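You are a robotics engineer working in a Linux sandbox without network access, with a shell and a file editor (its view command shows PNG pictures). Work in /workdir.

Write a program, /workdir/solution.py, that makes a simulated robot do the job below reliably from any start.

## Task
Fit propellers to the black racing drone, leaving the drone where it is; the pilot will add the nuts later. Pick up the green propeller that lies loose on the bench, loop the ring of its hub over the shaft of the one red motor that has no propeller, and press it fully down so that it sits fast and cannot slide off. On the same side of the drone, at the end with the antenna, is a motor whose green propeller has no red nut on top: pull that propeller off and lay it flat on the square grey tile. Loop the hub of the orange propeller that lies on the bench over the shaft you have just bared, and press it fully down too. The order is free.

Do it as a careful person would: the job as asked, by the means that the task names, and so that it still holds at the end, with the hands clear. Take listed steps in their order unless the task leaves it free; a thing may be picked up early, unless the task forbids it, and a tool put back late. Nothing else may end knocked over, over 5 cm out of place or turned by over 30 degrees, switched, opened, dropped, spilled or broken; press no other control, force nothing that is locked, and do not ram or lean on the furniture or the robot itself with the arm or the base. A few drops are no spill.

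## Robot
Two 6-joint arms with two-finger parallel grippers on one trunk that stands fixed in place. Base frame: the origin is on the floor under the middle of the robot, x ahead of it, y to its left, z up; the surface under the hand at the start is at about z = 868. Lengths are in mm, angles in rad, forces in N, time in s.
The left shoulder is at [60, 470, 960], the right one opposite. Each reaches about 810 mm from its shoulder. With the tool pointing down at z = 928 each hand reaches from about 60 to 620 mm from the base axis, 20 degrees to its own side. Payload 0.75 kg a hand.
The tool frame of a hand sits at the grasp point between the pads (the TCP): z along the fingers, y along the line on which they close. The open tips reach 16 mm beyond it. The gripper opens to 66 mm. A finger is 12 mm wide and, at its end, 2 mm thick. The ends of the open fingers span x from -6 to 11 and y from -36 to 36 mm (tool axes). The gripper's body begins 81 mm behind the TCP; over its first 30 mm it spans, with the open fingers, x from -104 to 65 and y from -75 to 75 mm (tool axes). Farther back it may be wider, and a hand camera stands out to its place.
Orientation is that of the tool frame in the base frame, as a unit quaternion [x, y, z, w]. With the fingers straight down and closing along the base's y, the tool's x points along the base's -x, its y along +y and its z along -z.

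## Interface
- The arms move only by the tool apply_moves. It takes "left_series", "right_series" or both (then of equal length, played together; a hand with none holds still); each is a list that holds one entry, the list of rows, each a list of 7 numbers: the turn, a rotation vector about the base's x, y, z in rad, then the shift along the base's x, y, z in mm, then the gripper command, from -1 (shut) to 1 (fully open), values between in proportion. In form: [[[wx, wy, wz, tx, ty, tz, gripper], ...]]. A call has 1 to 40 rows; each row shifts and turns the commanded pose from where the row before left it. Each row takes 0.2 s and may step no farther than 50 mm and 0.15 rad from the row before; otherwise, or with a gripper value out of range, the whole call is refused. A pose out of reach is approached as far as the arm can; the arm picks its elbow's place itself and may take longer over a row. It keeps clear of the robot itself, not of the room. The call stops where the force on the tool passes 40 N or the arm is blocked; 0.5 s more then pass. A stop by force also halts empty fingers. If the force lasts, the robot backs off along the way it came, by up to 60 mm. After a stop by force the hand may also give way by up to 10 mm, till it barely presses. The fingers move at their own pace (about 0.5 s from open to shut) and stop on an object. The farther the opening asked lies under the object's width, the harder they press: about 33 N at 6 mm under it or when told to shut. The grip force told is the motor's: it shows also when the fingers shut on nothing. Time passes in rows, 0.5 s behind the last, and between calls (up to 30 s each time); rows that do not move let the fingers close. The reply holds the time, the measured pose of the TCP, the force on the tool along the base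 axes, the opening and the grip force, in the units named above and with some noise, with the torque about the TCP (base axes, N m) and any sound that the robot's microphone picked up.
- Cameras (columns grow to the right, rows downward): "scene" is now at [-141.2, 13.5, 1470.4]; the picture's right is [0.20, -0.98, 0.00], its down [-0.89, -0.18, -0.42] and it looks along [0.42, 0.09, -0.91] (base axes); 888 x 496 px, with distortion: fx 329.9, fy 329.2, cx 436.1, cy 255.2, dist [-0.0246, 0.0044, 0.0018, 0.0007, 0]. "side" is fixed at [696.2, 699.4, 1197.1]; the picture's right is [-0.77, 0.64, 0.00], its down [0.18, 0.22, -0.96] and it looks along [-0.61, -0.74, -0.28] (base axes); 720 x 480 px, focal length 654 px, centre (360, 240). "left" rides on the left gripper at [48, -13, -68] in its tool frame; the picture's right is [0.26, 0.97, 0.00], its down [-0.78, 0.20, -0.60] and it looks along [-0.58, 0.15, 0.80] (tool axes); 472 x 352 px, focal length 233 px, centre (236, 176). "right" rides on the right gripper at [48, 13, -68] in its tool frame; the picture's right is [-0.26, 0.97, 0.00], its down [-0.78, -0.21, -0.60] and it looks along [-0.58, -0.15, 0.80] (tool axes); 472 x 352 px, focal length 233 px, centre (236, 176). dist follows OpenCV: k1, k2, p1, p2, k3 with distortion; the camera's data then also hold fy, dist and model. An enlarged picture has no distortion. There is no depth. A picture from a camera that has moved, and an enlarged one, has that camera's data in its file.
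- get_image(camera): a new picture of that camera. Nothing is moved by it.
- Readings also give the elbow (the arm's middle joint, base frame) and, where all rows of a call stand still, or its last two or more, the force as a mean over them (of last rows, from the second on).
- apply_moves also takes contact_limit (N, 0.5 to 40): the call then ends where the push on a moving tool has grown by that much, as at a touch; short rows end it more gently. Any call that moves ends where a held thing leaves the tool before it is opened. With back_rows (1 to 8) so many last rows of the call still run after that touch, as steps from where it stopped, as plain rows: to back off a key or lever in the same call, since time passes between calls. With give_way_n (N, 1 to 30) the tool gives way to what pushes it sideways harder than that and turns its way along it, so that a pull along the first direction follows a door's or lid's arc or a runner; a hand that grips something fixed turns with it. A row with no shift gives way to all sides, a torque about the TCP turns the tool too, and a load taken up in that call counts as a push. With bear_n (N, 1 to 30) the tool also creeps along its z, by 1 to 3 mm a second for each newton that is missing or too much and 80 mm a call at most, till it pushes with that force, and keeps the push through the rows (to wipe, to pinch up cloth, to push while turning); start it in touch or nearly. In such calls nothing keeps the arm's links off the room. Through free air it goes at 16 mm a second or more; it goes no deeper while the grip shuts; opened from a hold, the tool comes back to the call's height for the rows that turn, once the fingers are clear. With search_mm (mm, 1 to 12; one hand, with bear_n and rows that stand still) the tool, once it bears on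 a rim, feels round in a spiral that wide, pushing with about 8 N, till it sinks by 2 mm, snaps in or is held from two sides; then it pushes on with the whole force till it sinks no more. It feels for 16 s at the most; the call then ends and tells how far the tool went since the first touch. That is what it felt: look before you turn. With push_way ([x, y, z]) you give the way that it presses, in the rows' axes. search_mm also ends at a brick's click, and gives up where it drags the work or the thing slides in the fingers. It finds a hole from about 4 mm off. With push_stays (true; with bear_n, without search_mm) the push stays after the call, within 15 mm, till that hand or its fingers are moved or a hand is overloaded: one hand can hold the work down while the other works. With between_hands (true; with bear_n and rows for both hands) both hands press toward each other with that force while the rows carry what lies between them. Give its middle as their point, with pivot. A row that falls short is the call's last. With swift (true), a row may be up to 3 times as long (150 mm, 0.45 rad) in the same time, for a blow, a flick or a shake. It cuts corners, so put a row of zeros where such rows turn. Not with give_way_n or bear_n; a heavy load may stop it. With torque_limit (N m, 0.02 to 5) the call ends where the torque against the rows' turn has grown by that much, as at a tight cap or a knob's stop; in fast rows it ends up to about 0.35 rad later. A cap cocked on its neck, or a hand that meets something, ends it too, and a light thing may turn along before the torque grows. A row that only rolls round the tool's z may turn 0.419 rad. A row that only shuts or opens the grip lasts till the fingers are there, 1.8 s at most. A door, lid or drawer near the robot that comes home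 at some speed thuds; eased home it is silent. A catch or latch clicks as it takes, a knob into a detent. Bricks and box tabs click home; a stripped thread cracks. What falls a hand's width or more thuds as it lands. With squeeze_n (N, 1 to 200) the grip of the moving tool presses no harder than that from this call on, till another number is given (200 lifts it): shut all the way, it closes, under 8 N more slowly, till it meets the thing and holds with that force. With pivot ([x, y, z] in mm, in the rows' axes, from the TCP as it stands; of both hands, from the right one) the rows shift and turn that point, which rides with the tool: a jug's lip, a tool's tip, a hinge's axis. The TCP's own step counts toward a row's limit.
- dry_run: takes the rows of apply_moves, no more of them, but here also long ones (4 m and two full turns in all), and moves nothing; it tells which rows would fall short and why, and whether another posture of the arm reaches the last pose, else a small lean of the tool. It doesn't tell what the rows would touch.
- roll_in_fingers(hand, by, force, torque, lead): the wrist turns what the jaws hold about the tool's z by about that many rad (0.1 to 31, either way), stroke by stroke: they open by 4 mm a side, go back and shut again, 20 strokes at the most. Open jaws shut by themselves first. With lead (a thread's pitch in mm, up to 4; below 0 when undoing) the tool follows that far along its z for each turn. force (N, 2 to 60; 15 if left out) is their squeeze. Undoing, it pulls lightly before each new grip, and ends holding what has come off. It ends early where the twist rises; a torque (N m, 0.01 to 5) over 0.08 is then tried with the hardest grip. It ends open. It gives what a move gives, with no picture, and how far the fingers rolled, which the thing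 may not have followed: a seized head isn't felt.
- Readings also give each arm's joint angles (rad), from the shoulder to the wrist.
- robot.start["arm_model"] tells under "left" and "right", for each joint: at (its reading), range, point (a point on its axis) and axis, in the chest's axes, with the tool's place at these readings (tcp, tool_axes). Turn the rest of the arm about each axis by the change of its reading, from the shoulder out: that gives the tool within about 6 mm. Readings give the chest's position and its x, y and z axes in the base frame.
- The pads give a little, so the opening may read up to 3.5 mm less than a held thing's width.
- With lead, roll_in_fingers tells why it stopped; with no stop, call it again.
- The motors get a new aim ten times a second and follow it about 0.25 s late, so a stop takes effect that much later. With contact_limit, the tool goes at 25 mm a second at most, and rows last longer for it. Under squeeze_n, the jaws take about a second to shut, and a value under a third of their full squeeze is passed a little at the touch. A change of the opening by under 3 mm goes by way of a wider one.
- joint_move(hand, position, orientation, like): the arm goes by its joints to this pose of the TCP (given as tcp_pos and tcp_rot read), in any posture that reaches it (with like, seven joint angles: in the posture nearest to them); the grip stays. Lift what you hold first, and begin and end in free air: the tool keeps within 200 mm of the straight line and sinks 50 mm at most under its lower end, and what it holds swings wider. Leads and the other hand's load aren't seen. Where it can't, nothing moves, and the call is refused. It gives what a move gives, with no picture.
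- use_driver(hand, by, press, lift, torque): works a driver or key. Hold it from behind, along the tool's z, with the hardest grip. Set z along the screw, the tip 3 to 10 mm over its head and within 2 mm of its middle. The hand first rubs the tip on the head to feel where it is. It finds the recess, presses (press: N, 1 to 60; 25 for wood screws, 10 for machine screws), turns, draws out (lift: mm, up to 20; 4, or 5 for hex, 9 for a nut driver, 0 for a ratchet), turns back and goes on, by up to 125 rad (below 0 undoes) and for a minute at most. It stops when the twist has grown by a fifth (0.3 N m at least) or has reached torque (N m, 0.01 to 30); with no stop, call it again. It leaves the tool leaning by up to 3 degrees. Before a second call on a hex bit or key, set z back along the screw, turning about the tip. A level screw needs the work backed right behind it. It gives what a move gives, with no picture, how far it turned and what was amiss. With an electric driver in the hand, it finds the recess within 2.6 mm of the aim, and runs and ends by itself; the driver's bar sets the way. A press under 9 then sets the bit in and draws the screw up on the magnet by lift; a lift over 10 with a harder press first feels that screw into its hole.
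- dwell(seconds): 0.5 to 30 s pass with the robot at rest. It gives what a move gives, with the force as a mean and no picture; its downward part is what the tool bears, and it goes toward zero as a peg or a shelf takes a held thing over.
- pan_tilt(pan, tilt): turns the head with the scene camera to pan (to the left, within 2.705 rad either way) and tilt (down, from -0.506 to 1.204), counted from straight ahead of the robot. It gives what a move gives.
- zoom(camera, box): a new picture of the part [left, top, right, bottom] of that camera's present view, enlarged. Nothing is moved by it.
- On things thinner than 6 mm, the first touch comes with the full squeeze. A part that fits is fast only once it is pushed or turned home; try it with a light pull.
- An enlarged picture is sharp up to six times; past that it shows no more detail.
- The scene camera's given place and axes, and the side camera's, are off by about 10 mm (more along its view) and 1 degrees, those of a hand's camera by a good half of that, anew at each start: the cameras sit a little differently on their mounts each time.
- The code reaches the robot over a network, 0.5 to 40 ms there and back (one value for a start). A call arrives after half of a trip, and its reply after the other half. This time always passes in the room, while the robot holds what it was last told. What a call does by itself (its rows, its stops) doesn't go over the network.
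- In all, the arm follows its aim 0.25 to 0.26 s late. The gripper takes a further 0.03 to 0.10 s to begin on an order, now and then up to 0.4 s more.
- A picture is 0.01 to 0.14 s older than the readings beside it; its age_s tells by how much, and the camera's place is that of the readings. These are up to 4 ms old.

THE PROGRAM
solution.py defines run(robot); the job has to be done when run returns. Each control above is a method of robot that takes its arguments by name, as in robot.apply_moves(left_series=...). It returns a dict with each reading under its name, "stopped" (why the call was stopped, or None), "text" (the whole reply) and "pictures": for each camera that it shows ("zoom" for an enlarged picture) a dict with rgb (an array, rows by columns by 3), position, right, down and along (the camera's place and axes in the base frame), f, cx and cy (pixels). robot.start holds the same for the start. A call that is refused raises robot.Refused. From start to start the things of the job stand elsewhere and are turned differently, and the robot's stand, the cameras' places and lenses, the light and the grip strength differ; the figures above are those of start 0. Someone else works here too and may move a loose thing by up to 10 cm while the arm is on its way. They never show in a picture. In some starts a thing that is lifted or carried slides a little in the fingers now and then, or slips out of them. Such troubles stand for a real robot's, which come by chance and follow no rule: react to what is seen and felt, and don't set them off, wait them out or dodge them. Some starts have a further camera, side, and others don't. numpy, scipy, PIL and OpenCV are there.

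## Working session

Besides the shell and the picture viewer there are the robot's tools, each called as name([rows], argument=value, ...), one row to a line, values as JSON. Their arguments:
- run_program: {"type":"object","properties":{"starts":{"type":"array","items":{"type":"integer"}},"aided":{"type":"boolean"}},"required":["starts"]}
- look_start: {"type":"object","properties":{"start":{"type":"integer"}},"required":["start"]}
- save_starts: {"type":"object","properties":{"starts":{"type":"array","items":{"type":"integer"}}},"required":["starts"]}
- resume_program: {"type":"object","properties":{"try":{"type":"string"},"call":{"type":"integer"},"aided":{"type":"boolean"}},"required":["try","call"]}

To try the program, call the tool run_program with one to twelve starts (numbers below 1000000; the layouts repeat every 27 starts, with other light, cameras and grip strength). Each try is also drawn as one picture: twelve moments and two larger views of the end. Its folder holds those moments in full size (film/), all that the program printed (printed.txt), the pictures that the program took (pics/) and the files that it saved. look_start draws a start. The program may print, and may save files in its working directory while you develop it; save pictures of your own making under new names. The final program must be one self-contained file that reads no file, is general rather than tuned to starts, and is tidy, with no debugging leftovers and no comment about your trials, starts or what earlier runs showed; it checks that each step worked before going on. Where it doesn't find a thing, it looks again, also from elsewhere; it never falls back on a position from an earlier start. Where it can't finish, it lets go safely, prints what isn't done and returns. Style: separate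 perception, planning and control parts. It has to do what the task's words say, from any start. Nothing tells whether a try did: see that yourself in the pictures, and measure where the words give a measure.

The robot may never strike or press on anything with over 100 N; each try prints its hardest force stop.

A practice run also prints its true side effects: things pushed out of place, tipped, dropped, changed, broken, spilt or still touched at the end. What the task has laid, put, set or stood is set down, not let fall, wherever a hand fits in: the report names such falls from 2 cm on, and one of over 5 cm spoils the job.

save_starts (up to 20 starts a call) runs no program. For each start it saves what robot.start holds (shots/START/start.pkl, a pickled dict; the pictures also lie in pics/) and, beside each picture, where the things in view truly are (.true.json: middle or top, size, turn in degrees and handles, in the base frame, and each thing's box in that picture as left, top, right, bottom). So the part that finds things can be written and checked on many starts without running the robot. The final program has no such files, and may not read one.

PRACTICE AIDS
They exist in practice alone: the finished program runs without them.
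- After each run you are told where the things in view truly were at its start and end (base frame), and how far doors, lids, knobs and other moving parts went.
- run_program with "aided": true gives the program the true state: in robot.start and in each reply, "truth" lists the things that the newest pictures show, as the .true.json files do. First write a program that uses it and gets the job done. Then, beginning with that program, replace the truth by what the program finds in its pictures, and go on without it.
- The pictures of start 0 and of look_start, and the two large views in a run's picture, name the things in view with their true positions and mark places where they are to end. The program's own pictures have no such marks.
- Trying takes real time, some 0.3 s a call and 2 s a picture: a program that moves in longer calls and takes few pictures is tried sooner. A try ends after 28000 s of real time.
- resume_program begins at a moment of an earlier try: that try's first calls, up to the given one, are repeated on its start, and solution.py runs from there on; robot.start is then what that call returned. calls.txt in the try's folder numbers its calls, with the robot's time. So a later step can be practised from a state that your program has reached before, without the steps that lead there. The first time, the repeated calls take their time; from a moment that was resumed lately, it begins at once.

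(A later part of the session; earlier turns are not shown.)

```bash
cd /workdir && cat fin/p5_survey.py fin/p4_spot.py fin/p2_things.py fin/z_dev.py
```

```text
# ======================================================================
# Perception: telling the things of the job apart
# ======================================================================

def apart(a, b):
    """The level distance between two poses."""
    return np.linalg.norm((a.place - b.place)[:2])


def nearest(poses, guess, within):
    return min((pose for pose in poses if apart(pose, guess) < within), key=lambda pose: apart(pose, guess),
               default=None)


def distinct(poses):
    """These poses without the poorer sightings of the same thing."""
    kept = []
    for pose in sorted(poses, key=lambda pose: -pose.quality):
        if nearest(kept, pose, 25) is None:
            kept.append(pose)
    return kept


def propellers_in(view, paint, mounted):
    """The propellers in this view that are on a motor, or else those that are not."""
    level = RIM_LEVEL + SEAT[2] if mounted else BENCH
    around_hub = revolve((9, 0), (11, -3), (13, 0), (13, -6))
    return [propeller for propeller in spot_propellers(view, level, paint)
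            if (share_of(view, redness, propeller.at(around_hub)) > 0.08) == mounted]


def bare_motors_in(view):
    """Red patches of a motor's size on the motors' level that have no propeller on them."""
    hub_top = revolve((3.5, 8), (5.5, 8), (12, 6), (20, 6))
    motors = [replace(patch, place=patch.place + 5 * UP) for patch in spot_patches(view, RIM_LEVEL - 5, redness, 13, 0.2)]
    return [motor for motor in motors
            if max(share_of(view, paint.tint, motor.at(hub_top)) for paint in (GREEN, ORANGE)) < 0.2]


def nutless_share(view, propeller):
    """How much of the hub's top is in sight, which a nut would cover."""
    hub = fit_hub(view, propeller, 8, 15, 0.0)
    return hub.quality * share_of(view, deep_greenness, hub.at(revolve((3.6, HUB_HEIGHT), (5.4, HUB_HEIGHT))))


@dataclass
class Drone:
    front: Pose             # the motor that has no propeller at first
    rear: Pose              # the motor whose propeller has no nut
    antenna: np.ndarray


def find_drone(views, zoom):
    """The two motors of the job and the antenna, or None; `zoom` gives a close view of a place."""
    propellers = distinct(found for view in views for found in propellers_in(view, GREEN, mounted=True))
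    motors = distinct(found for view in views for found in bare_motors_in(view))
    antennas = [found for view in views for found in spot_patches(view, ANTENNA_LEVEL, deep_greenness, 12, 0.35)]
    pairs = []
    for motor, propeller in itertools.product(motors, propellers):
        antenna = nearest(antennas, propeller, MOTOR_SPACING + 25)
        if abs(apart(motor, propeller) - MOTOR_SPACING) < 25 and antenna:
            bare = fit_motor(zoom(motor.place), motor, 10, 15, 0.0).quality
            nutless = nutless_share(zoom(propeller.place), propeller)
            if bare > 0.5 and nutless > 0.25:
                rear = Pose(propeller.place - SEAT, np.eye(3))
                pairs.append((bare * nutless, Drone(motor, rear, antenna.place)))
    return max(pairs, key=lambda pair: pair[0])[1] if pairs else None


def find_tile(views):
    tile = best_of(spot_tile(view.without(greenness), [BENCH + TILE_THICKNESS]) for view in views)
    return tile if tile.quality > 0.6 else None


def trace_tile(view, guess):
    """The tile as measured in a hand's view if it lies near the guess, or None."""
    view = view.without(greenness)
    tile = refine_pose([(view, TILE_PARTS)], search_pose(view, TILE_PARTS, guess, 20, 10), 0.1, 0.05, (8, 6, 4, 3, 3))
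    return tile if tile.quality > 0.6 else None


def fit_tile(view):
    """The tile as measured in a hand's view wherever it lies, or None."""
    spotted = spot_tile(view.without(greenness), BENCH + TILE_THICKNESS + np.array([-9.0, 0.0, 9.0]))
    return trace_tile(view, spotted) if spotted.quality > 0.3 else None


def find_bare_motor(views, guess):
    return nearest([found for view in views for found in bare_motors_in(view)], guess, 40)


def find_propeller_for(views, paint, motor, goal, others):
    """The propeller of this paint on the motor, or else the loose one nearest its goal that is none of the others."""
    mounted, loose = (distinct(found for view in views for found in propellers_in(view, paint, on_motor))
                      for on_motor in (True, False))
    on_motor = nearest(mounted, motor, 40)
    if on_motor:
        return on_motor, True
    lying = nearest([found for found in loose if not nearest(others, found, 30)], goal, np.inf)
    return (lying, False) if lying else None


# ======================================================================
# Perception: spotting things in a wide view
# ======================================================================

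WORKSPACE = np.array([[80.0, -680.0], [760.0, 680.0]])


class PlanView:
    """What a view shows of one level, redrawn as seen from straight above."""
    STEP = 2.0

    def __init__(self, view, level):
        corners = view.on_level(np.array([(0, 0), (0, 1), (1, 0), (1, 1)]) * view.size, level)[:, :2]
        low, high = np.clip([corners.min(0), corners.max(0)], *WORKSPACE)
        ticks = [np.arange(a, b + 20, self.STEP) for a, b in zip(low, high)]
        self.points = np.stack(np.meshgrid(*ticks, [level], indexing="ij"), -1)[:, :, 0]
        pixels = view.project(self.points)
        self.seen = view.shows(pixels).astype(np.float32)
        self.rgb = sample(blur(view.rgb, 0.4 * self.STEP * view.scale(self.points.mean((0, 1)))), pixels)

    def tinted(self, tint):
        return tint(self.rgb) * self.seen

    def peaks(self, score, least, apart):
        """The cells where the score has a peak, the highest first."""
        score, found = score.copy(), []
        while score.max() > least:
            cell = np.unravel_index(score.argmax(), score.shape)
            found.append(cell)
            score[np.linalg.norm(self.points - self.points[cell], axis=-1) < apart] = -np.inf
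        return found


def spot_patches(view, level, tint, radius, least):
    """Places where a disc of this radius is filled to at least this share with the tint."""
    plan = PlanView(view, level)
    share = blur(plan.tinted(tint), 0.6 * radius / plan.STEP)
    return [Pose(plan.points[cell], np.eye(3), share[cell]) for cell in plan.peaks(share, least, 3 * radius)]


def spot_propellers(view, level, paint):
    """Three-bladed shapes of this paint, taking the undersides of their hubs to be on this level."""
    plan = PlanView(view, level + HUB_MIDDLE[2])
    tinted = plan.tinted(paint.tint)
    core = blur(tinted, 1.5)
    cells = np.argwhere(core > 0.4)
    if not len(cells):
        return []
    angles = np.radians(np.arange(0, 360, 5))
    spokes = heading(angles)[:, None, 1::-1] * np.arange(11, 52, 5)[:, None] / plan.STEP
    pixels = cells[:, None, None, ::-1] + 0.5 + spokes
    filled = (sample(tinted, pixels).sum(2) + 0.3) / (sample(plan.seen, pixels).sum(2) + 1)
    blades = ndimage.maximum_filter1d(filled, 3, mode="wrap").reshape(len(cells), 3, -1)
    gaps = np.roll(ndimage.uniform_filter1d(filled, 9, mode="wrap"), 12, 1).reshape(len(cells), 3, -1)
    match = (blades.min(1) + 2 * blades.mean(1)) / 3 - 2 * gaps.mean(1)
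    score = np.zeros_like(core)
    score[tuple(cells.T)] = match.max(1)
    score = blur(score, 1.0)
    return [Propeller(plan.points[cell] - HUB_MIDDLE, np.eye(3), score[cell], paint)
            for cell in plan.peaks(score, 0.3, 35)]


def spot_tile(view, levels):
    """The plain grey square of the tile's size that stands out best on any of these levels."""
    plans = [PlanView(view, level) for level in levels]
    return best_of(square_in(plan, angle) for plan in plans for angle in np.radians(np.arange(0, 90, 3)))


def square_in(plan, angle):
    """The best plain grey square with its sides at this angle."""
    half, length = round(TILE_SIDE / 2 / plan.STEP), 13
    shape = np.array(plan.seen.shape[::-1])
    size = int(np.hypot(*shape))
    warp = cv2.getRotationMatrix2D(((shape - 1) / 2).tolist(), -np.degrees(angle), 1)
    warp[:, 2] += (size - shape) / 2
    light = np.log(plan.rgb + 8)
    layers = np.dstack([light.mean(-1), 3 * (light[..., 0] - light[..., 2]), plan.seen, dullness(plan.rgb)])
    turned = cv2.warpAffine(layers, warp, (size, size))
    seen = cv2.erode(turned[..., 2], np.ones((3, 3)))
    sides, clutter = [], (1 - turned[..., 3]) * seen
    for across, along in ((0, 1), (1, 0)):
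        slope = np.gradient(turned[..., :2], axis=across) * seen[..., None]
        slope = ndimage.uniform_filter1d(slope - ndimage.uniform_filter1d(slope, 9, across), length, along)
        line = np.tanh((slope ** 2).sum(-1) / 0.025 ** 2) * seen
        clutter = clutter + line
        line = ndimage.gaussian_filter1d(ndimage.maximum_filter1d(line, 3, across), 1.0, across)
        line = ndimage.uniform_filter1d(line + 0.4 * (1 - seen), 2 * half - length, along)
        sides += [np.roll(line, shift, across) for shift in (-half, half)]
    clutter = ndimage.uniform_filter(clutter + 0.3 * (1 - seen), 2 * half - 10)
    score = (np.min(sides, 0) + np.mean(sides, 0)) / 2 - clutter
    row, column = np.unravel_index(score.argmax(), score.shape)
    cell = cv2.invertAffineTransform(warp) @ [column, row, 1]
    return Pose(plan.points[0, 0] + np.r_[cell[::-1], 0] * plan.STEP, turn(UP * angle), score[row, column])


def share_of(view, tint, points):
    """How much of these points shows the tint."""
    pixels = view.project(points)
    seen = view.shows(pixels)
    return float((tint(sample(view.rgb, pixels)) * seen).sum() / (seen.sum() + 1))


# ======================================================================
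# The things of the job
# ======================================================================

BENCH = 868.0

# A propeller's frame lies in the underside of its hub, with x along a blade.
HUB_RADIUS, HUB_HEIGHT, HUB_CHAMFER, BORE_RADIUS = 6.67, 6.87, 0.3, 2.55
HUB_MIDDLE = np.array([0.0, 0.0, HUB_HEIGHT / 2])
BLADE_SPACING = 2 * np.pi / 3
BLADE_SWEEP = np.radians(6)
# Distance along the blade; offset and height of its leading edge; the same of its trailing edge.
BLADE = np.array([[5.4, 3.4, 4.7, -4.6, 3.0], [8.8, 3.5, 5.2, -5.7, 2.3], [12.8, 3.5, 6.6, -8.5, 0.8],
                  [16.7, 3.5, 7.7, -11.4, 0.1], [20.6, 3.5, 7.8, -12.4, 0.0], [27.5, 3.3, 8.2, -12.5, 0.4],
                  [35.3, 2.7, 8.2, -11.4, 2.2], [43.2, 2.1, 8.1, -10.7, 3.6], [51.0, 0.9, 8.0, -10.5, 4.5],
                  [56.9, -0.8, 7.9, -10.8, 5.2], [60.8, -3.9, 7.6, -11.2, 5.9]])

# A motor's frame lies in the upper rim of its bell.
RIM_LEVEL = BENCH + 27.7
SHAFT_TOP = np.array([0.0, 0.0, 17.0])
SEAT = np.array([0.0, 0.0, 1.2])
SHAFT_DOT = 1.12
MOTOR_SPACING = 165.0
ANTENNA_LEVEL = BENCH + 104.0

# The tile's frame lies in the middle of its top.
TILE_SIDE, TILE_THICKNESS = 130.0, 7.0

# A hand's frame has the tool's axes and lies between the very ends of the fingers.
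FINGERTIPS = np.array([0.0, 0.0, 16.0])
FULL_OPENING = 66.0


def chroma(rgb):
    rgb = np.asarray(rgb, np.float32)
    return (rgb + 6.0) / (rgb.sum(-1, keepdims=True) + 18.0)


def ramp(value, low, high):
    return np.clip((value - low) / (high - low), 0, 1)


def greenness(rgb):
    return ramp(chroma(rgb)[..., 1], 0.355, 0.39)


def deep_greenness(rgb):
    colour = chroma(rgb)
    return ramp(colour[..., 1] - colour[..., 0], 0.14, 0.26) * greenness(rgb)


def orangeness(rgb):
    colour = chroma(rgb)
    return ramp(colour[..., 0], 0.44, 0.5) * ramp(colour[..., 1] - colour[..., 2], 0.08, 0.14)


def redness(rgb):
    colour = chroma(rgb)
    return ramp(colour[..., 0] - colour[..., 1], 0.12, 0.22) * ramp(colour[..., 1] - colour[..., 2], 0.08, 0.03)


def dullness(rgb):
    return ramp(np.abs(chroma(rgb) - 1 / 3).sum(-1), 0.3, 0.2)


@dataclass(frozen=True)
class Paint:
    name: str
    hub: tuple
    blade: tuple
    tint: callable


GREEN = Paint("green", (25, 175, 90), (150, 180, 70), greenness)
ORANGE = Paint("orange", (200, 92, 25), (175, 105, 25), orangeness)
MOTOR_RED = (130, 40, 50)


@dataclass
class Propeller(Pose):
    paint: Paint = GREEN
    sense: int = 1          # which of the two mirror images it is


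def revolve(*profile):
    """Points on circles about z, one for each (radius, height)."""
    ring = heading(np.linspace(0, 2 * np.pi, 72, endpoint=False))
    return np.vstack([radius * ring + height * UP for radius, height in profile])


HUB_BODY = revolve((HUB_RADIUS - HUB_CHAMFER, 0), (HUB_RADIUS, HUB_CHAMFER),
                   (HUB_RADIUS, HUB_HEIGHT - HUB_CHAMFER), (HUB_RADIUS - HUB_CHAMFER, HUB_HEIGHT))
BELL_BODY = revolve((13.09, 0), (13.68, -1.47), (13.68, -14.46))
SHAFT_BODY = revolve((2.44, 1.07), (2.44, 15.05), (2.0, SHAFT_TOP[2]))


def blade_edges(along, sense, inset=0.0):
    """Points on both edges of the blade that lies along x, `inset` inside them."""
    lead, lead_z, trail, trail_z = (np.interp(along, BLADE[:, 0], BLADE[:, k]) for k in range(1, 5))
    chord = lead - trail
    return np.vstack([np.column_stack([along, sense * (trail + chord * share), trail_z + (lead_z - trail_z) * share])
                      for share in (1 - inset / chord, inset / chord)])


def propeller_bodies(propeller):
    """Convex pieces that make up the propeller."""
    pieces = [blade_edges(along, propeller.sense) for along in (BLADE[:4, 0], BLADE[3:, 0])]
    blades = [piece @ turn(UP * k * BLADE_SPACING).T for k in range(3) for piece in pieces]
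    return [propeller.at(points) for points in [HUB_BODY, *blades]]


def finger_bodies(width, length):
    """The last `length` of both fingers at this opening, in the hand's frame."""
    end = [(x, y, 0) for x in (-5.05, 5.05) for y in (0, 1.5)]
    root = [(x, y, -length) for x in (-5.05 - 0.39 * length, 5.05 + 0.195 * length)
            for y in (0.09 * length, 1.5 + 0.46 * length)]
    finger = np.array(end + root) + [0, width / 2, 0]
    return [finger, finger * [1, -1, 1]]


# ---------------------------------------------------------------- dev hooks
import pickle, traceback, time as _time
np.set_printoptions(precision=2, suppress=True, linewidth=220)
SHOTS = []; _N = [0]; _RIG = [None]
def _png(a): return cv2.imencode('.png', np.ascontiguousarray(a))[1].tobytes()
_LOG = []
def _say(*a): _LOG.append(' '.join(map(str, ('#%d' % _N[0], *a))))
def _keep(name, v, marks=(), **extra):
    im = np.clip(v.rgb * (.6 + .4 * v.clear[..., None]), 0, 255).astype(np.uint8)
    for p in marks: cv2.circle(im, tuple(np.round((np.clip(p, -99, 2000) - .5) * 16).astype(int).tolist()), 12, (0, 0, 255), -1, cv2.LINE_AA, 4)
    SHOTS.append(('%d %s' % (_N[0], name), im, dict(position=v.position, axes=v.axes, f=v.f, centre=v.centre, size=v.size, rgb=_png(v.rgb.astype(np.uint8)), clear=_png(v.clear), **extra)))
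def _dump():
    pickle.dump({f'{k} {n}': d for k, (n, _, d) in enumerate(SHOTS)}, open('data.pkl', 'wb'))
    w, h, c, r = 315, 235, 6, 4
    for s in range(0, len(SHOTS), c * r):
        W = np.zeros((h * r, w * c, 3), np.uint8)
        for k, (n, i, _) in enumerate(SHOTS[s:s + c * r]):
            f = min(w / i.shape[1], h / i.shape[0]); i = cv2.resize(i, None, fx=f, fy=f, interpolation=cv2.INTER_AREA)[:h, :w].copy()
            cv2.putText(i, f'{s+k}: {n}', (3, 14), 0, .45, (0, 0, 0), 3); cv2.putText(i, f'{s+k}: {n}', (3, 14), 0, .45, (255, 255, 0))
            W[k // c * h:k // c * h + i.shape[0], k % c * w:k % c * w + i.shape[1]] = i
        cv2.imwrite(f'sheet{s//(c*r)}.jpg', W[:h * (-(-len(SHOTS[s:s + c * r]) // c)), :, ::-1], [1, 88])
def _ps(p): return 'None' if p is None else '%s tilt %s q %.2f' % (p.place, np.degrees(p.axis[:2]).round(1), p.quality)
def _marks(v, parts, p): return np.vstack([outline(v, part, p, 6)[1] for part in parts])
def _pd(p): return dict(place=p.place, pax=p.axes, q=p.quality, paint=getattr(getattr(p, 'paint', None), 'name', None), sense=getattr(p, 'sense', 0))
def _wrap(owner, name, after=None, before=None):
    old = owner[name] if isinstance(owner, dict) else getattr(owner, name)
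    def new(*a, **k):
        if before: before(*a, **k)
        r = old(*a, **k)
        if after: after(r, *a, **k)
        return r
    owner.__setitem__(name, new) if isinstance(owner, dict) else setattr(owner, name, new)
G = globals()
def _called(r, rig, name, **k):
    _N[0] += 1; _RIG[0] = rig
    if r.get('stopped'): _say('STOP', r['stopped'][:70])
    for l in r.get('text', '').splitlines():
        if 'heard' in l: _say(l)
    t = r.get('truth') or []
    if isinstance(t, dict): t = t.get('things', [])
    for x in t: _TRUTH[x['name']] = np.array(x['centre'])
_TRUTH = {}
_wrap(Rig, 'call', _called)
_wrap(Rig, 'look', lambda r, rig, p, times=6: times < 3 and _keep('scene', r))
_wrap(G, 'fit_hub', lambda r, v, g, *a: (_say('  hub', _ps(r)), _keep('hub %.2f' % r.quality, v, _marks(v, hub_parts(r.paint), r), guess=_pd(g), args=a, **_pd(r))))
_wrap(G, 'fit_motor', lambda r, v, g, *a: (_say('  motor', _ps(r)), _keep('motor %.2f' % r.quality, v, _marks(v, BELL_PARTS + SHAFT_PARTS, r), guess=_pd(g), args=a, **_pd(r))))
def _bell(r, v, g, *a):
    if traceback.extract_stack()[-3].name != 'fit_motor': _say('  bell', _ps(r)); _keep('bell %.2f' % r.quality, v, _marks(v, BELL_PARTS, r), guess=_pd(g), args=a, **_pd(r))
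_wrap(G, 'fit_bell', _bell)
_wrap(G, 'fit_shaft_top', lambda r, v, g, *a: _say('  ring moved', r.place - g.place, 'q %.2f' % r.quality))
_wrap(G, 'fit_blades', lambda r, v, g: (_say('  blades %.1f sense %d q %.2f' % (np.degrees(bearing(r.axes[:, 0])), r.sense, r.quality)), _keep('blades', v, v.project(np.vstack(propeller_bodies(r)[1:])), **_pd(r))))
_wrap(G, 'fit_fingers', lambda r, a, wa, b, wb: (_say('  fingers', r.place, 'q %.2f' % r.quality, wa, wb), _keep('fingers', a, a.project(np.vstack(finger_bodies(wa, 12)) + r.place), width=wa), _keep('fingers', b, b.project(np.vstack(finger_bodies(wb, 12)) + r.place), width=wb)))
def _spotted(kind):
    def f(r, v, *a, **k):
        _say('  ' + kind, [getattr(x, 'name', x) for x in a], k, ' '.join('(%.0f,%.0f %.2f)' % (*p.place[:2], p.quality) for p in r))
        if v.size[0] < 600: _keep(kind, v, [v.project(p.place) for p in r])
    return f
_wrap(G, 'propellers_in', _spotted('props')); _wrap(G, 'bare_motors_in', _spotted('bare'))
_wrap(G, 'spot_tile', lambda r, v, l: (_say('  tile spot', _ps(r)), v.size[0] < 600 and _keep('tile', v, v.project(r.at(TILE_PARTS[0].points)), **_pd(r))))
_wrap(G, 'trace_tile', lambda r, v, g: (_say('  tile', _ps(r)), _keep('traced', v, v.project((r or g).at(TILE_PARTS[0].points)), guess=_pd(g), **_pd(r or g))))
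_wrap(G, 'see_load', lambda r, arm: _say('  load err', grip_error(arm.held), 'tilt', np.degrees(np.arcsin(arm.held.axis[:2])).round(1), 'w', arm.width, arm.reading('finger_force')))
_wrap(G, 'choose_grip', lambda r, chain, p, *a: _say('  roll %.0f' % np.degrees(roll_of(chain, grip_pose(p, r, 3)))))
_wrap(G, 'sink_round_hub', lambda r, arm, p: _say('  SUNK', grip_error(arm.hand.relate(r))))
_wrap(Creep, 'step', lambda r, c, s: traceback.extract_stack()[-3].name == 'sink_round_hub' and _say('    creep', s.round(1), 'z %.1f' % c.arm.hand.place[2]))
_wrap(G, 'offset_from_shaft', lambda r, arm, m: traceback.extract_stack()[-3].name == 'loop_over_shaft' and _say('    beside', r[0][:2], 'above %.1f' % r[1]))
_wrap(Arm, 'travel', lambda r, arm, goal, *a: _say('  travel', arm.name, goal.place.round(), 'miss', (arm.hand.place - goal.place).round(1), 'rot %.1f' % np.degrees(np.linalg.norm(rotvec_of(arm.hand.axes @ goal.axes.T)))))
_wrap(Arm, 'swing', lambda r, arm, goal: _say('  swing', arm.name, goal.place.round(), 'miss', (arm.hand.place - goal.place).round(1), 'rot %.1f' % np.degrees(np.linalg.norm(rotvec_of(arm.hand.axes @ goal.axes.T))), arm.reading('joint angles')))
_B = [0]
_wrap(Arm, 'nudge', lambda r, arm, s: _say('    nudge', s.round(1), 'got', (arm.hand.place - _B[0]).round(1), 'F', arm.reading('wrist_force')), lambda arm, s: _B.__setitem__(0, arm.hand.place))
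_wrap(Arm, 'grip', lambda r, arm, o: _say('  grip', o, arm.width, arm.reading('finger_force')))
for _n in ('grasp', 'sink_round_hub', 'lift', 'let_go', 'find_motor', 'approach_shaft', 'loop_over_shaft', 'press_home', 'pull_off', 'carry_to_tile', 'measure_tile', 'set_down', 'find_propeller'):
    _wrap(G, _n, None, lambda *a, n=_n, **k: _say(n.upper(), 't=%.0f' % _RIG[0].readings['time_s'], *(['%s %s' % (k[:14], v) for k, v in _TRUTH.items() if 'propeller' in k and 'right' not in k or 'left motor' in k])))
_wrap(Trouble, '__init__', lambda r, s, *a: _say('TROUBLE', str(a[0])[:60]))
_run = run
def run(robot):
    try: _run(robot)
    except Exception: print(traceback.format_exc()[-700:])
    finally:
        _dump(); print('END t=%.0f calls %d cpu %.0f' % (_RIG[0].readings['time_s'], _N[0], _time.process_time())); open('log.txt', 'w').write('\n'.join(_LOG) + '\n'); print(*[l for l in _LOG if any(w in l for w in ('TROUBLE', 'heard', 'STOP'))][:14], sep='; ')
```

run_program(starts=[14,15,16,17])

```text
start 14: the program ran to its end; ended at 747 s after 482 calls; force stops 0; side effects: none; picture: runs/030_start14/film.png
truly, at the start (base frame, mm): front left motor middle [283.0, 89.0, 889.0], turned to -0.0 degrees (shut 0.0, open 360.0); rear left propeller middle [410.0, -25.0, 901.0], turned -90.0 degrees; fireproof tile middle [399.0, 375.0, 871.0], turned -90.0 degrees; rear left motor middle [398.0, -30.0, 889.0], turned to -0.0 degrees (shut 0.0, open 360.0); racing drone middle [421.0, 99.0, 887.0], turned -135.0 degrees; front right propeller nut middle [457.0, 244.0, 905.0], turned -85.0 degrees; front right propeller middle [450.0, 255.0, 899.0], turned -85.0 degrees; front right motor middle [445.0, 239.0, 890.0], turned to -0.0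 degrees (shut 0.0, open 360.0); front left propeller middle [405.0, -172.0, 873.0], turned -30.0 degrees; drone antenna middle [504.0, 40.0, 940.0], turned -135.0 degrees; rear right propeller nut middle [548.0, 112.0, 908.0], turned -90.0 degrees; rear right propeller middle [547.0, 97.0, 901.0], turned -90.0 degrees; drone battery socket middle [496.0, 11.0, 889.0], turned to -0.0 degrees (shut 0.0, open 25.0); rear right motor middle [548.0, 112.0, 889.0], turned to -0.0 degrees (shut 0.0, open 360.0); anticlockwise spare propeller middle [439.0, -285.0, 873.0], turned -90.0 degrees; tape wad middle [585.0, 151.0, 871.0], turned -90.0 degrees
truly, at the end (base frame, mm): front left motor middle [288.0, 85.0, 889.0], turned to -2.2 degrees (shut 0.0, open 360.0); rear left propeller middle [412.0, 383.0, 879.0], turned -48.0 degrees; fireproof tile middle [399.0, 375.0, 871.0], turned -90.0 degrees; rear left motor middle [406.0, -31.0, 889.0], turned to -2.0 degrees (shut 0.0, open 360.0); front right propeller nut middle [458.0, 244.0, 905.0], turned -84.0 degrees; front right propeller middle [451.0, 255.0, 899.0], turned -84.0 degrees; front right motor middle [447.0, 239.0, 890.0], turned to -0.0 degrees (shut 0.0, open 360.0); front left propeller middle [289.0, 97.0, 901.0], turned 23.0 degrees; racing drone middle [426.0, 99.0, 887.0], turned -133.0 degrees; pencil middle [520.0, 460.0, 872.0], turned -30.0 degrees; rear right propeller nut middle [552.0, 115.0, 908.0], turned -89.0 degrees; drone antenna middle [510.0, 42.0, 940.0], turned -133.0 degrees; anticlockwise spare propeller middle [397.0, -39.0, 901.0], turned -72.0 degrees; rear right propeller middle [551.0, 100.0, 901.0], turned -89.0 degrees; rear right motor middle [552.0, 115.0, 889.0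], turned to -0.1 degrees (shut 0.0, open 360.0); plywood strip middle [552.0, -134.0, 877.0], turned -117.0 degrees
truly, parts that move: front left motor turns from 0 (shut) to 360 (open) degrees: -0 at the start, -2.2 to 0.8 on the way, -2.2 at the end; rear left motor turns from 0 (shut) to 360 (open) degrees: -0 at the start, -2 to 0.6 on the way, -2 at the end; front right motor turns from 0 (shut) to 360 (open) degrees: -0 at the start, -0 to -0 on the way, -0 at the end; drone battery socket turns from 0 (shut) to 25 (open) degrees: -0 at the start, -0.2 to -0 on the way, -0.2 at the end; rear right motor turns from 0 (shut) to 360 (open) degrees: -0 at the start, -0.1 to -0 on the way, -0.1 at the end; tape measure hook slides from 0 (shut) to 50 (open) mm: -0 at the start, -0 to -0 on the way, -0 at the end; kitchen scale tare button slides from 0 (shut) to 2 (open) mm: -0 at the start, -0 to -0 on the way, -0 at the end
Done: fitting the green propeller.
Done: laying the rear propeller on the tile.
Done: fitting the orange propeller.
END t=741 calls 482 cpu 38
#178 heard: snap; #251 heard: pop; #466 heard: snap

start 15: the program ran to its end; ended at 721 s after 478 calls; force stops 0; side effects: none; picture: runs/030_start15/film.png
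truly, at the start (base frame, mm): front left motor middle [233.0, 89.0, 889.0], turned to -0.0 degrees (shut 0.0, open 360.0); rear left propeller middle [360.0, -25.0, 901.0], turned -90.0 degrees; fireproof tile middle [349.0, 375.0, 871.0], turned -90.0 degrees; rear left motor middle [348.0, -30.0, 889.0], turned to -0.0 degrees (shut 0.0, open 360.0); racing drone middle [371.0, 99.0, 887.0], turned -135.0 degrees; drone antenna middle [454.0, 40.0, 940.0], turned -135.0 degrees; front left propeller middle [355.0, -172.0, 873.0], turned -30.0 degrees; front right propeller nut middle [407.0, 244.0, 905.0], turned -85.0 degrees; front right propeller middle [400.0, 255.0, 899.0], turned -85.0 degrees; front right motor middle [395.0, 239.0, 890.0], turned to -0.0 degrees (shut 0.0, open 360.0); drone battery socket middle [446.0, 11.0, 889.0], turned to -0.0 degrees (shut 0.0, open 25.0); rear right propeller nut middle [498.0, 112.0, 908.0], turned -90.0 degrees; rear right propeller middle [497.0, 97.0, 901.0], turned -90.0 degrees; rear right motor middle [498.0, 112.0, 889.0], turned to -0.0 degrees (shut 0.0, open 360.0); plywood strip middle [502.0, -134.0, 877.0], turned -117.0 degrees; anticlockwise spare propeller middle [389.0, -285.0, 873.0], turned -90.0 degrees
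truly, at the end (base frame, mm): front left motor middle [235.0, 86.0, 889.0], turned to -0.8 degrees (shut 0.0, open 360.0); rear left propeller middle [357.0, 381.0, 879.0], turned -46.0 degrees; fireproof tile middle [349.0, 375.0, 871.0], turned -90.0 degrees; rear left motor middle [352.0, -31.0, 889.0], turned to 3.0 degrees (shut 0.0, open 360.0); front right propeller nut middle [406.0, 243.0, 905.0], turned -85.0 degrees; front right propeller middle [399.0, 255.0, 899.0], turned -85.0 degrees; front right motor middle [395.0, 239.0, 890.0], turned to -0.0 degrees (shut 0.0, open 360.0); racing drone middle [373.0, 98.0, 887.0], turned -134.0 degrees; front left propeller middle [234.0, 98.0, 901.0], turned 29.0 degrees; pencil middle [470.0, 460.0, 872.0], turned -30.0 degrees; rear right propeller nut middle [499.0, 113.0, 908.0], turned -89.0 degrees; rear right propeller middle [498.0, 98.0, 901.0], turned -89.0 degrees; drone antenna middle [456.0, 41.0, 940.0], turned -134.0 degrees; rear right motor middle [499.0, 113.0, 889.0], turned to -0.0 degrees (shut 0.0, open 360.0); anticlockwise spare propeller middle [344.0, -40.0, 901.0], turned -66.0 degrees; plywood strip middle [502.0, -134.0, 877.0], turned -117.0 degrees
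truly, parts that move: front left motor turns from 0 (shut) to 360 (open) degrees: -0 at the start, -0.8 to 1.3 on the way, -0.8 at the end; rear left motor turns from 0 (shut) to 360 (open) degrees: -0 at the start, -0 to 3.8 on the way, 3 at the end; front right motor turns from 0 (shut) to 360 (open) degrees: -0 at the start, -0 to -0 on the way, -0 at the end; drone battery socket turns from 0 (shut) to 25 (open) degrees: -0 at the start, -0.2 to -0 on the way, -0.2 at the end; rear right motor turns from 0 (shut) to 360 (open) degrees: -0 at the start, -0 to -0 on the way, -0 at the end; tape measure hook slides from 0 (shut) to 50 (open) mm: -0 at the start, -0 to -0 on the way, -0 at the end; kitchen scale tare button slides from 0 (shut) to 2 (open) mm: -0 at the start, -0 to -0 on the way, -0 at the end
Done: fitting the green propeller.
Done: laying the rear propeller on the tile.
Done: fitting the orange propeller.
END t=715 calls 478 cpu 42
#153 heard: snap; #215 heard: pop; #462 heard: snap

start 16: the program ran to its end; ended at 573 s after 387 calls; force stops 0; side effects: none; picture: runs/030_start16/film.png
truly, at the start (base frame, mm): front left motor middle [183.0, 89.0, 889.0], turned to -0.0 degrees (shut 0.0, open 360.0); rear left propeller middle [310.0, -25.0, 901.0], turned -90.0 degrees; fireproof tile middle [299.0, 375.0, 871.0], turned -90.0 degrees; rear left motor middle [298.0, -30.0, 889.0], turned to -0.0 degrees (shut 0.0, open 360.0); drone antenna middle [404.0, 41.0, 940.0], turned -135.0 degrees; racing drone middle [321.0, 99.0, 887.0], turned -135.0 degrees; front left propeller middle [305.0, -172.0, 873.0], turned -30.0 degrees; drone battery socket middle [396.0, 11.0, 889.0], turned to -0.0 degrees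 (shut 0.0, open 25.0); rear right propeller nut middle [448.0, 112.0, 908.0], turned -90.0 degrees; front right propeller nut middle [357.0, 244.0, 905.0], turned -85.0 degrees; front right propeller middle [350.0, 255.0, 899.0], turned -85.0 degrees; rear right propeller middle [447.0, 98.0, 901.0], turned -90.0 degrees; front right motor middle [345.0, 239.0, 890.0], turned to -0.0 degrees (shut 0.0, open 360.0); rear right motor middle [448.0, 112.0, 889.0], turned to -0.0 degrees (shut 0.0, open 360.0); plywood strip middle [452.0, -133.0, 877.0], turned -117.0 degrees; anticlockwise spare propeller middle [339.0, -285.0, 873.0], turned -90.0 degrees
truly, at the end (base frame, mm): front left motor middle [183.0, 91.0, 889.0], turned to -2.0 degrees (shut 0.0, open 360.0); rear left propeller middle [306.0, 380.0, 879.0], turned -50.0 degrees; fireproof tile middle [299.0, 375.0, 871.0], turned -90.0 degrees; rear left motor middle [297.0, -28.0, 889.0], turned to 14.6 degrees (shut 0.0, open 360.0); front right propeller nut middle [358.0, 245.0, 905.0], turned -86.0 degrees; front right propeller middle [351.0, 256.0, 899.0], turned -86.0 degrees; front right motor middle [346.0, 240.0, 890.0], turned to 0.0 degrees (shut 0.0, open 360.0); rear right propeller nut middle [447.0, 112.0, 908.0], turned -91.0 degrees; pencil middle [420.0, 460.0, 872.0], turned -30.0 degrees; racing drone middle [321.0, 100.0, 887.0], turned -135.0 degrees; rear right propeller middle [446.0, 98.0, 901.0], turned -91.0 degrees; drone antenna middle [403.0, 41.0, 940.0], turned -135.0 degrees; tape measure middle [504.0, -196.0, 881.0], turned -114.0 degrees; rear right motor middle [447.0, 112.0, 889.0], turned to 0.0 degrees (shut 0.0, open 360.0); tape measure hook middle [517.0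, -216.0, 881.0], slid to -0.0 (shut 0.0, open 50.0); sanding sponge middle [528.0, 216.0, 881.0]
truly, parts that move: front left motor turns from 0 (shut) to 360 (open) degrees: -0 at the start, -3 to 0.5 on the way, -2 at the end; rear left motor turns from 0 (shut) to 360 (open) degrees: -0 at the start, -5.6 to 14.6 on the way, 14.6 at the end; drone battery socket turns from 0 (shut) to 25 (open) degrees: -0 at the start, -0.2 to -0 on the way, -0.2 at the end; front right motor turns from 0 (shut) to 360 (open) degrees: -0 at the start, -0 to -0 on the way, 0 at the end; rear right motor turns from 0 (shut) to 360 (open) degrees: -0 at the start, -0 to -0 on the way, 0 at the end; tape measure hook slides from 0 (shut) to 50 (open) mm: -0 at the start, -0 to -0 on the way, -0 at the end; kitchen scale tare button slides from 0 (shut) to 2 (open) mm: -0 at the start, -0 to -0 on the way, -0 at the end
Done: fitting the green propeller.
Done: laying the rear propeller on the tile.
Done: fitting the orange propeller.
END t=569 calls 387 cpu 31
#135 heard: snap; #204 heard: pop; #371 heard: snap

start 17: the program ran to its end; ended at 613 s after 406 calls; force stops 0; side effects: none; picture: runs/030_start17/film.png
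truly, at the start (base frame, mm): front left motor middle [233.0, 139.0, 889.0], turned to -0.0 degrees (shut 0.0, open 360.0); rear left propeller middle [360.0, 25.0, 901.0], turned -90.0 degrees; fireproof tile middle [349.0, 425.0, 871.0], turned -90.0 degrees; rear left motor middle [348.0, 20.0, 889.0], turned to -0.0 degrees (shut 0.0, open 360.0); front left propeller middle [355.0, -122.0, 873.0], turned -30.0 degrees; racing drone middle [371.0, 149.0, 887.0], turned -135.0 degrees; front right propeller nut middle [407.0, 294.0, 905.0], turned -85.0 degrees; drone antenna middle [454.0, 91.0, 940.0], turned -135.0 degrees; front right propeller middle [400.0, 305.0, 899.0], turned -85.0 degrees; front right motor middle [395.0, 289.0, 890.0], turned to -0.0 degrees (shut 0.0, open 360.0); drone battery socket middle [446.0, 61.0, 889.0], turned to -0.0 degrees (shut 0.0, open 25.0); anticlockwise spare propeller middle [389.0, -235.0, 873.0], turned -90.0 degrees; rear right propeller nut middle [498.0, 162.0, 908.0], turned -90.0 degrees; rear right propeller middle [497.0, 148.0, 901.0], turned -90.0 degrees; plywood strip middle [502.0, -83.0, 877.0], turned -117.0 degrees; rear right motor middle [498.0, 162.0, 889.0], turned to -0.0 degrees (shut 0.0, open 360.0)
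truly, at the end (base frame, mm): front left motor middle [232.0, 141.0, 889.0], turned to 2.0 degrees (shut 0.0, open 360.0); rear left propeller middle [354.0, 439.0, 879.0], turned -31.0 degrees; fireproof tile middle [349.0, 425.0, 871.0], turned -90.0 degrees; rear left motor middle [345.0, 20.0, 889.0], turned to 5.4 degrees (shut 0.0, open 360.0); front right propeller nut middle [409.0, 293.0, 905.0], turned -87.0 degrees; front right propeller middle [402.0, 304.0, 899.0], turned -87.0 degrees; front right motor middle [397.0, 289.0, 890.0], turned to -0.0 degrees (shut 0.0, open 360.0); front left propeller middle [231.0, 153.0, 901.0], turned 31.0 degrees; racing drone middle [370.0, 149.0, 887.0], turned -136.0 degrees; drone antenna middle [452.0, 89.0, 940.0], turned -136.0 degrees; rear right propeller nut middle [497.0, 160.0, 908.0], turned -91.0 degrees; rear right propeller middle [495.0, 145.0, 901.0], turned -91.0 degrees; rear right motor middle [497.0, 160.0, 889.0], turned to 0.0 degrees (shut 0.0, open 360.0); tape wad middle [535.0, 202.0, 871.0], turned -90.0 degrees; anticlockwise spare propeller middle [337.0, 11.0, 901.0], turned -62.0 degrees; sanding sponge middle [578.0, 266.0, 881.0]
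truly, parts that move: front left motor turns from 0 (shut) to 360 (open) degrees: -0 at the start, -0.1 to 2 on the way, 2 at the end; rear left motor turns from 0 (shut) to 360 (open) degrees: -0 at the start, -0 to 5.9 on the way, 5.4 at the end; front right motor turns from 0 (shut) to 360 (open) degrees: -0 at the start, -0 to -0 on the way, -0 at the end; drone battery socket turns from 0 (shut) to 25 (open) degrees: -0 at the start, -0.3 to -0 on the way, -0.3 at the end; rear right motor turns from 0 (shut) to 360 (open) degrees: -0 at the start, -0 to -0 on the way, 0 at the end; tape measure hook slides from 0 (shut) to 50 (open) mm: -0 at the start, -0 to -0 on the way, -0 at the end; kitchen scale tare button slides from 0 (shut) to 2 (open) mm: -0 at the start, -0 to -0 on the way, -0 at the end
Done: fitting the green propeller.
Done: laying the rear propeller on the tile.
Done: fitting the orange propeller.
END t=608 calls 406 cpu 37
#142 heard: snap; #236 heard: pop; #390 heard: snap
```

View /workdir/runs/030_start14/film.png

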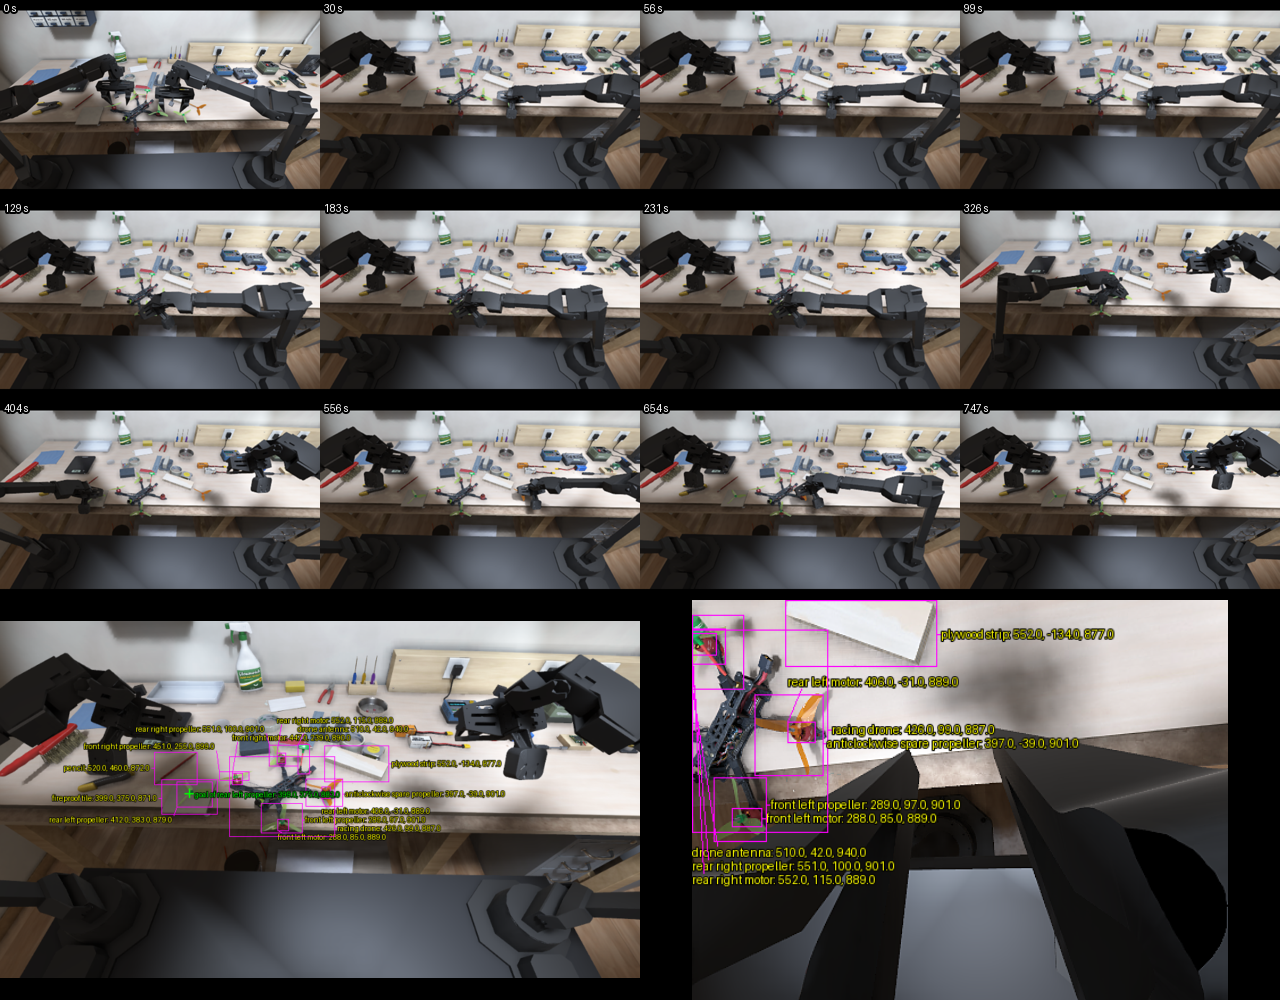

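```bash
cd /workdir && ./gs.sh runs/030_start1* 2>&1 | tail -50; grep -h TROUBLE runs/030_*/log.txt; cat gs.sh
```

```text
runs/030_start14
grep: runs/runs/030_start14/log.txt: No such file or directory
runs/030_start15
grep: runs/runs/030_start15/log.txt: No such file or directory
runs/030_start16
grep: runs/runs/030_start16/log.txt: No such file or directory
runs/030_start17
grep: runs/runs/030_start17/log.txt: No such file or directory
#!/bin/sh
for r in "$@"; do echo $r; grep -E "GRASP|roll|SUNK|load err|blades|LIFT|PULL_OFF" runs/$r/log.txt | awk '/blades/{b=$3" s"$5} /roll/{r=$3} /SUNK/{if(w)print s,"| roll",r,"| not shut"; s=$0; w=1; next} /load err/{if(w){print s, "|", b, "roll", r, "|", $0; w=0}}' | sed 's/load err//; s/  */ /g'| cut -c1-150; done
```

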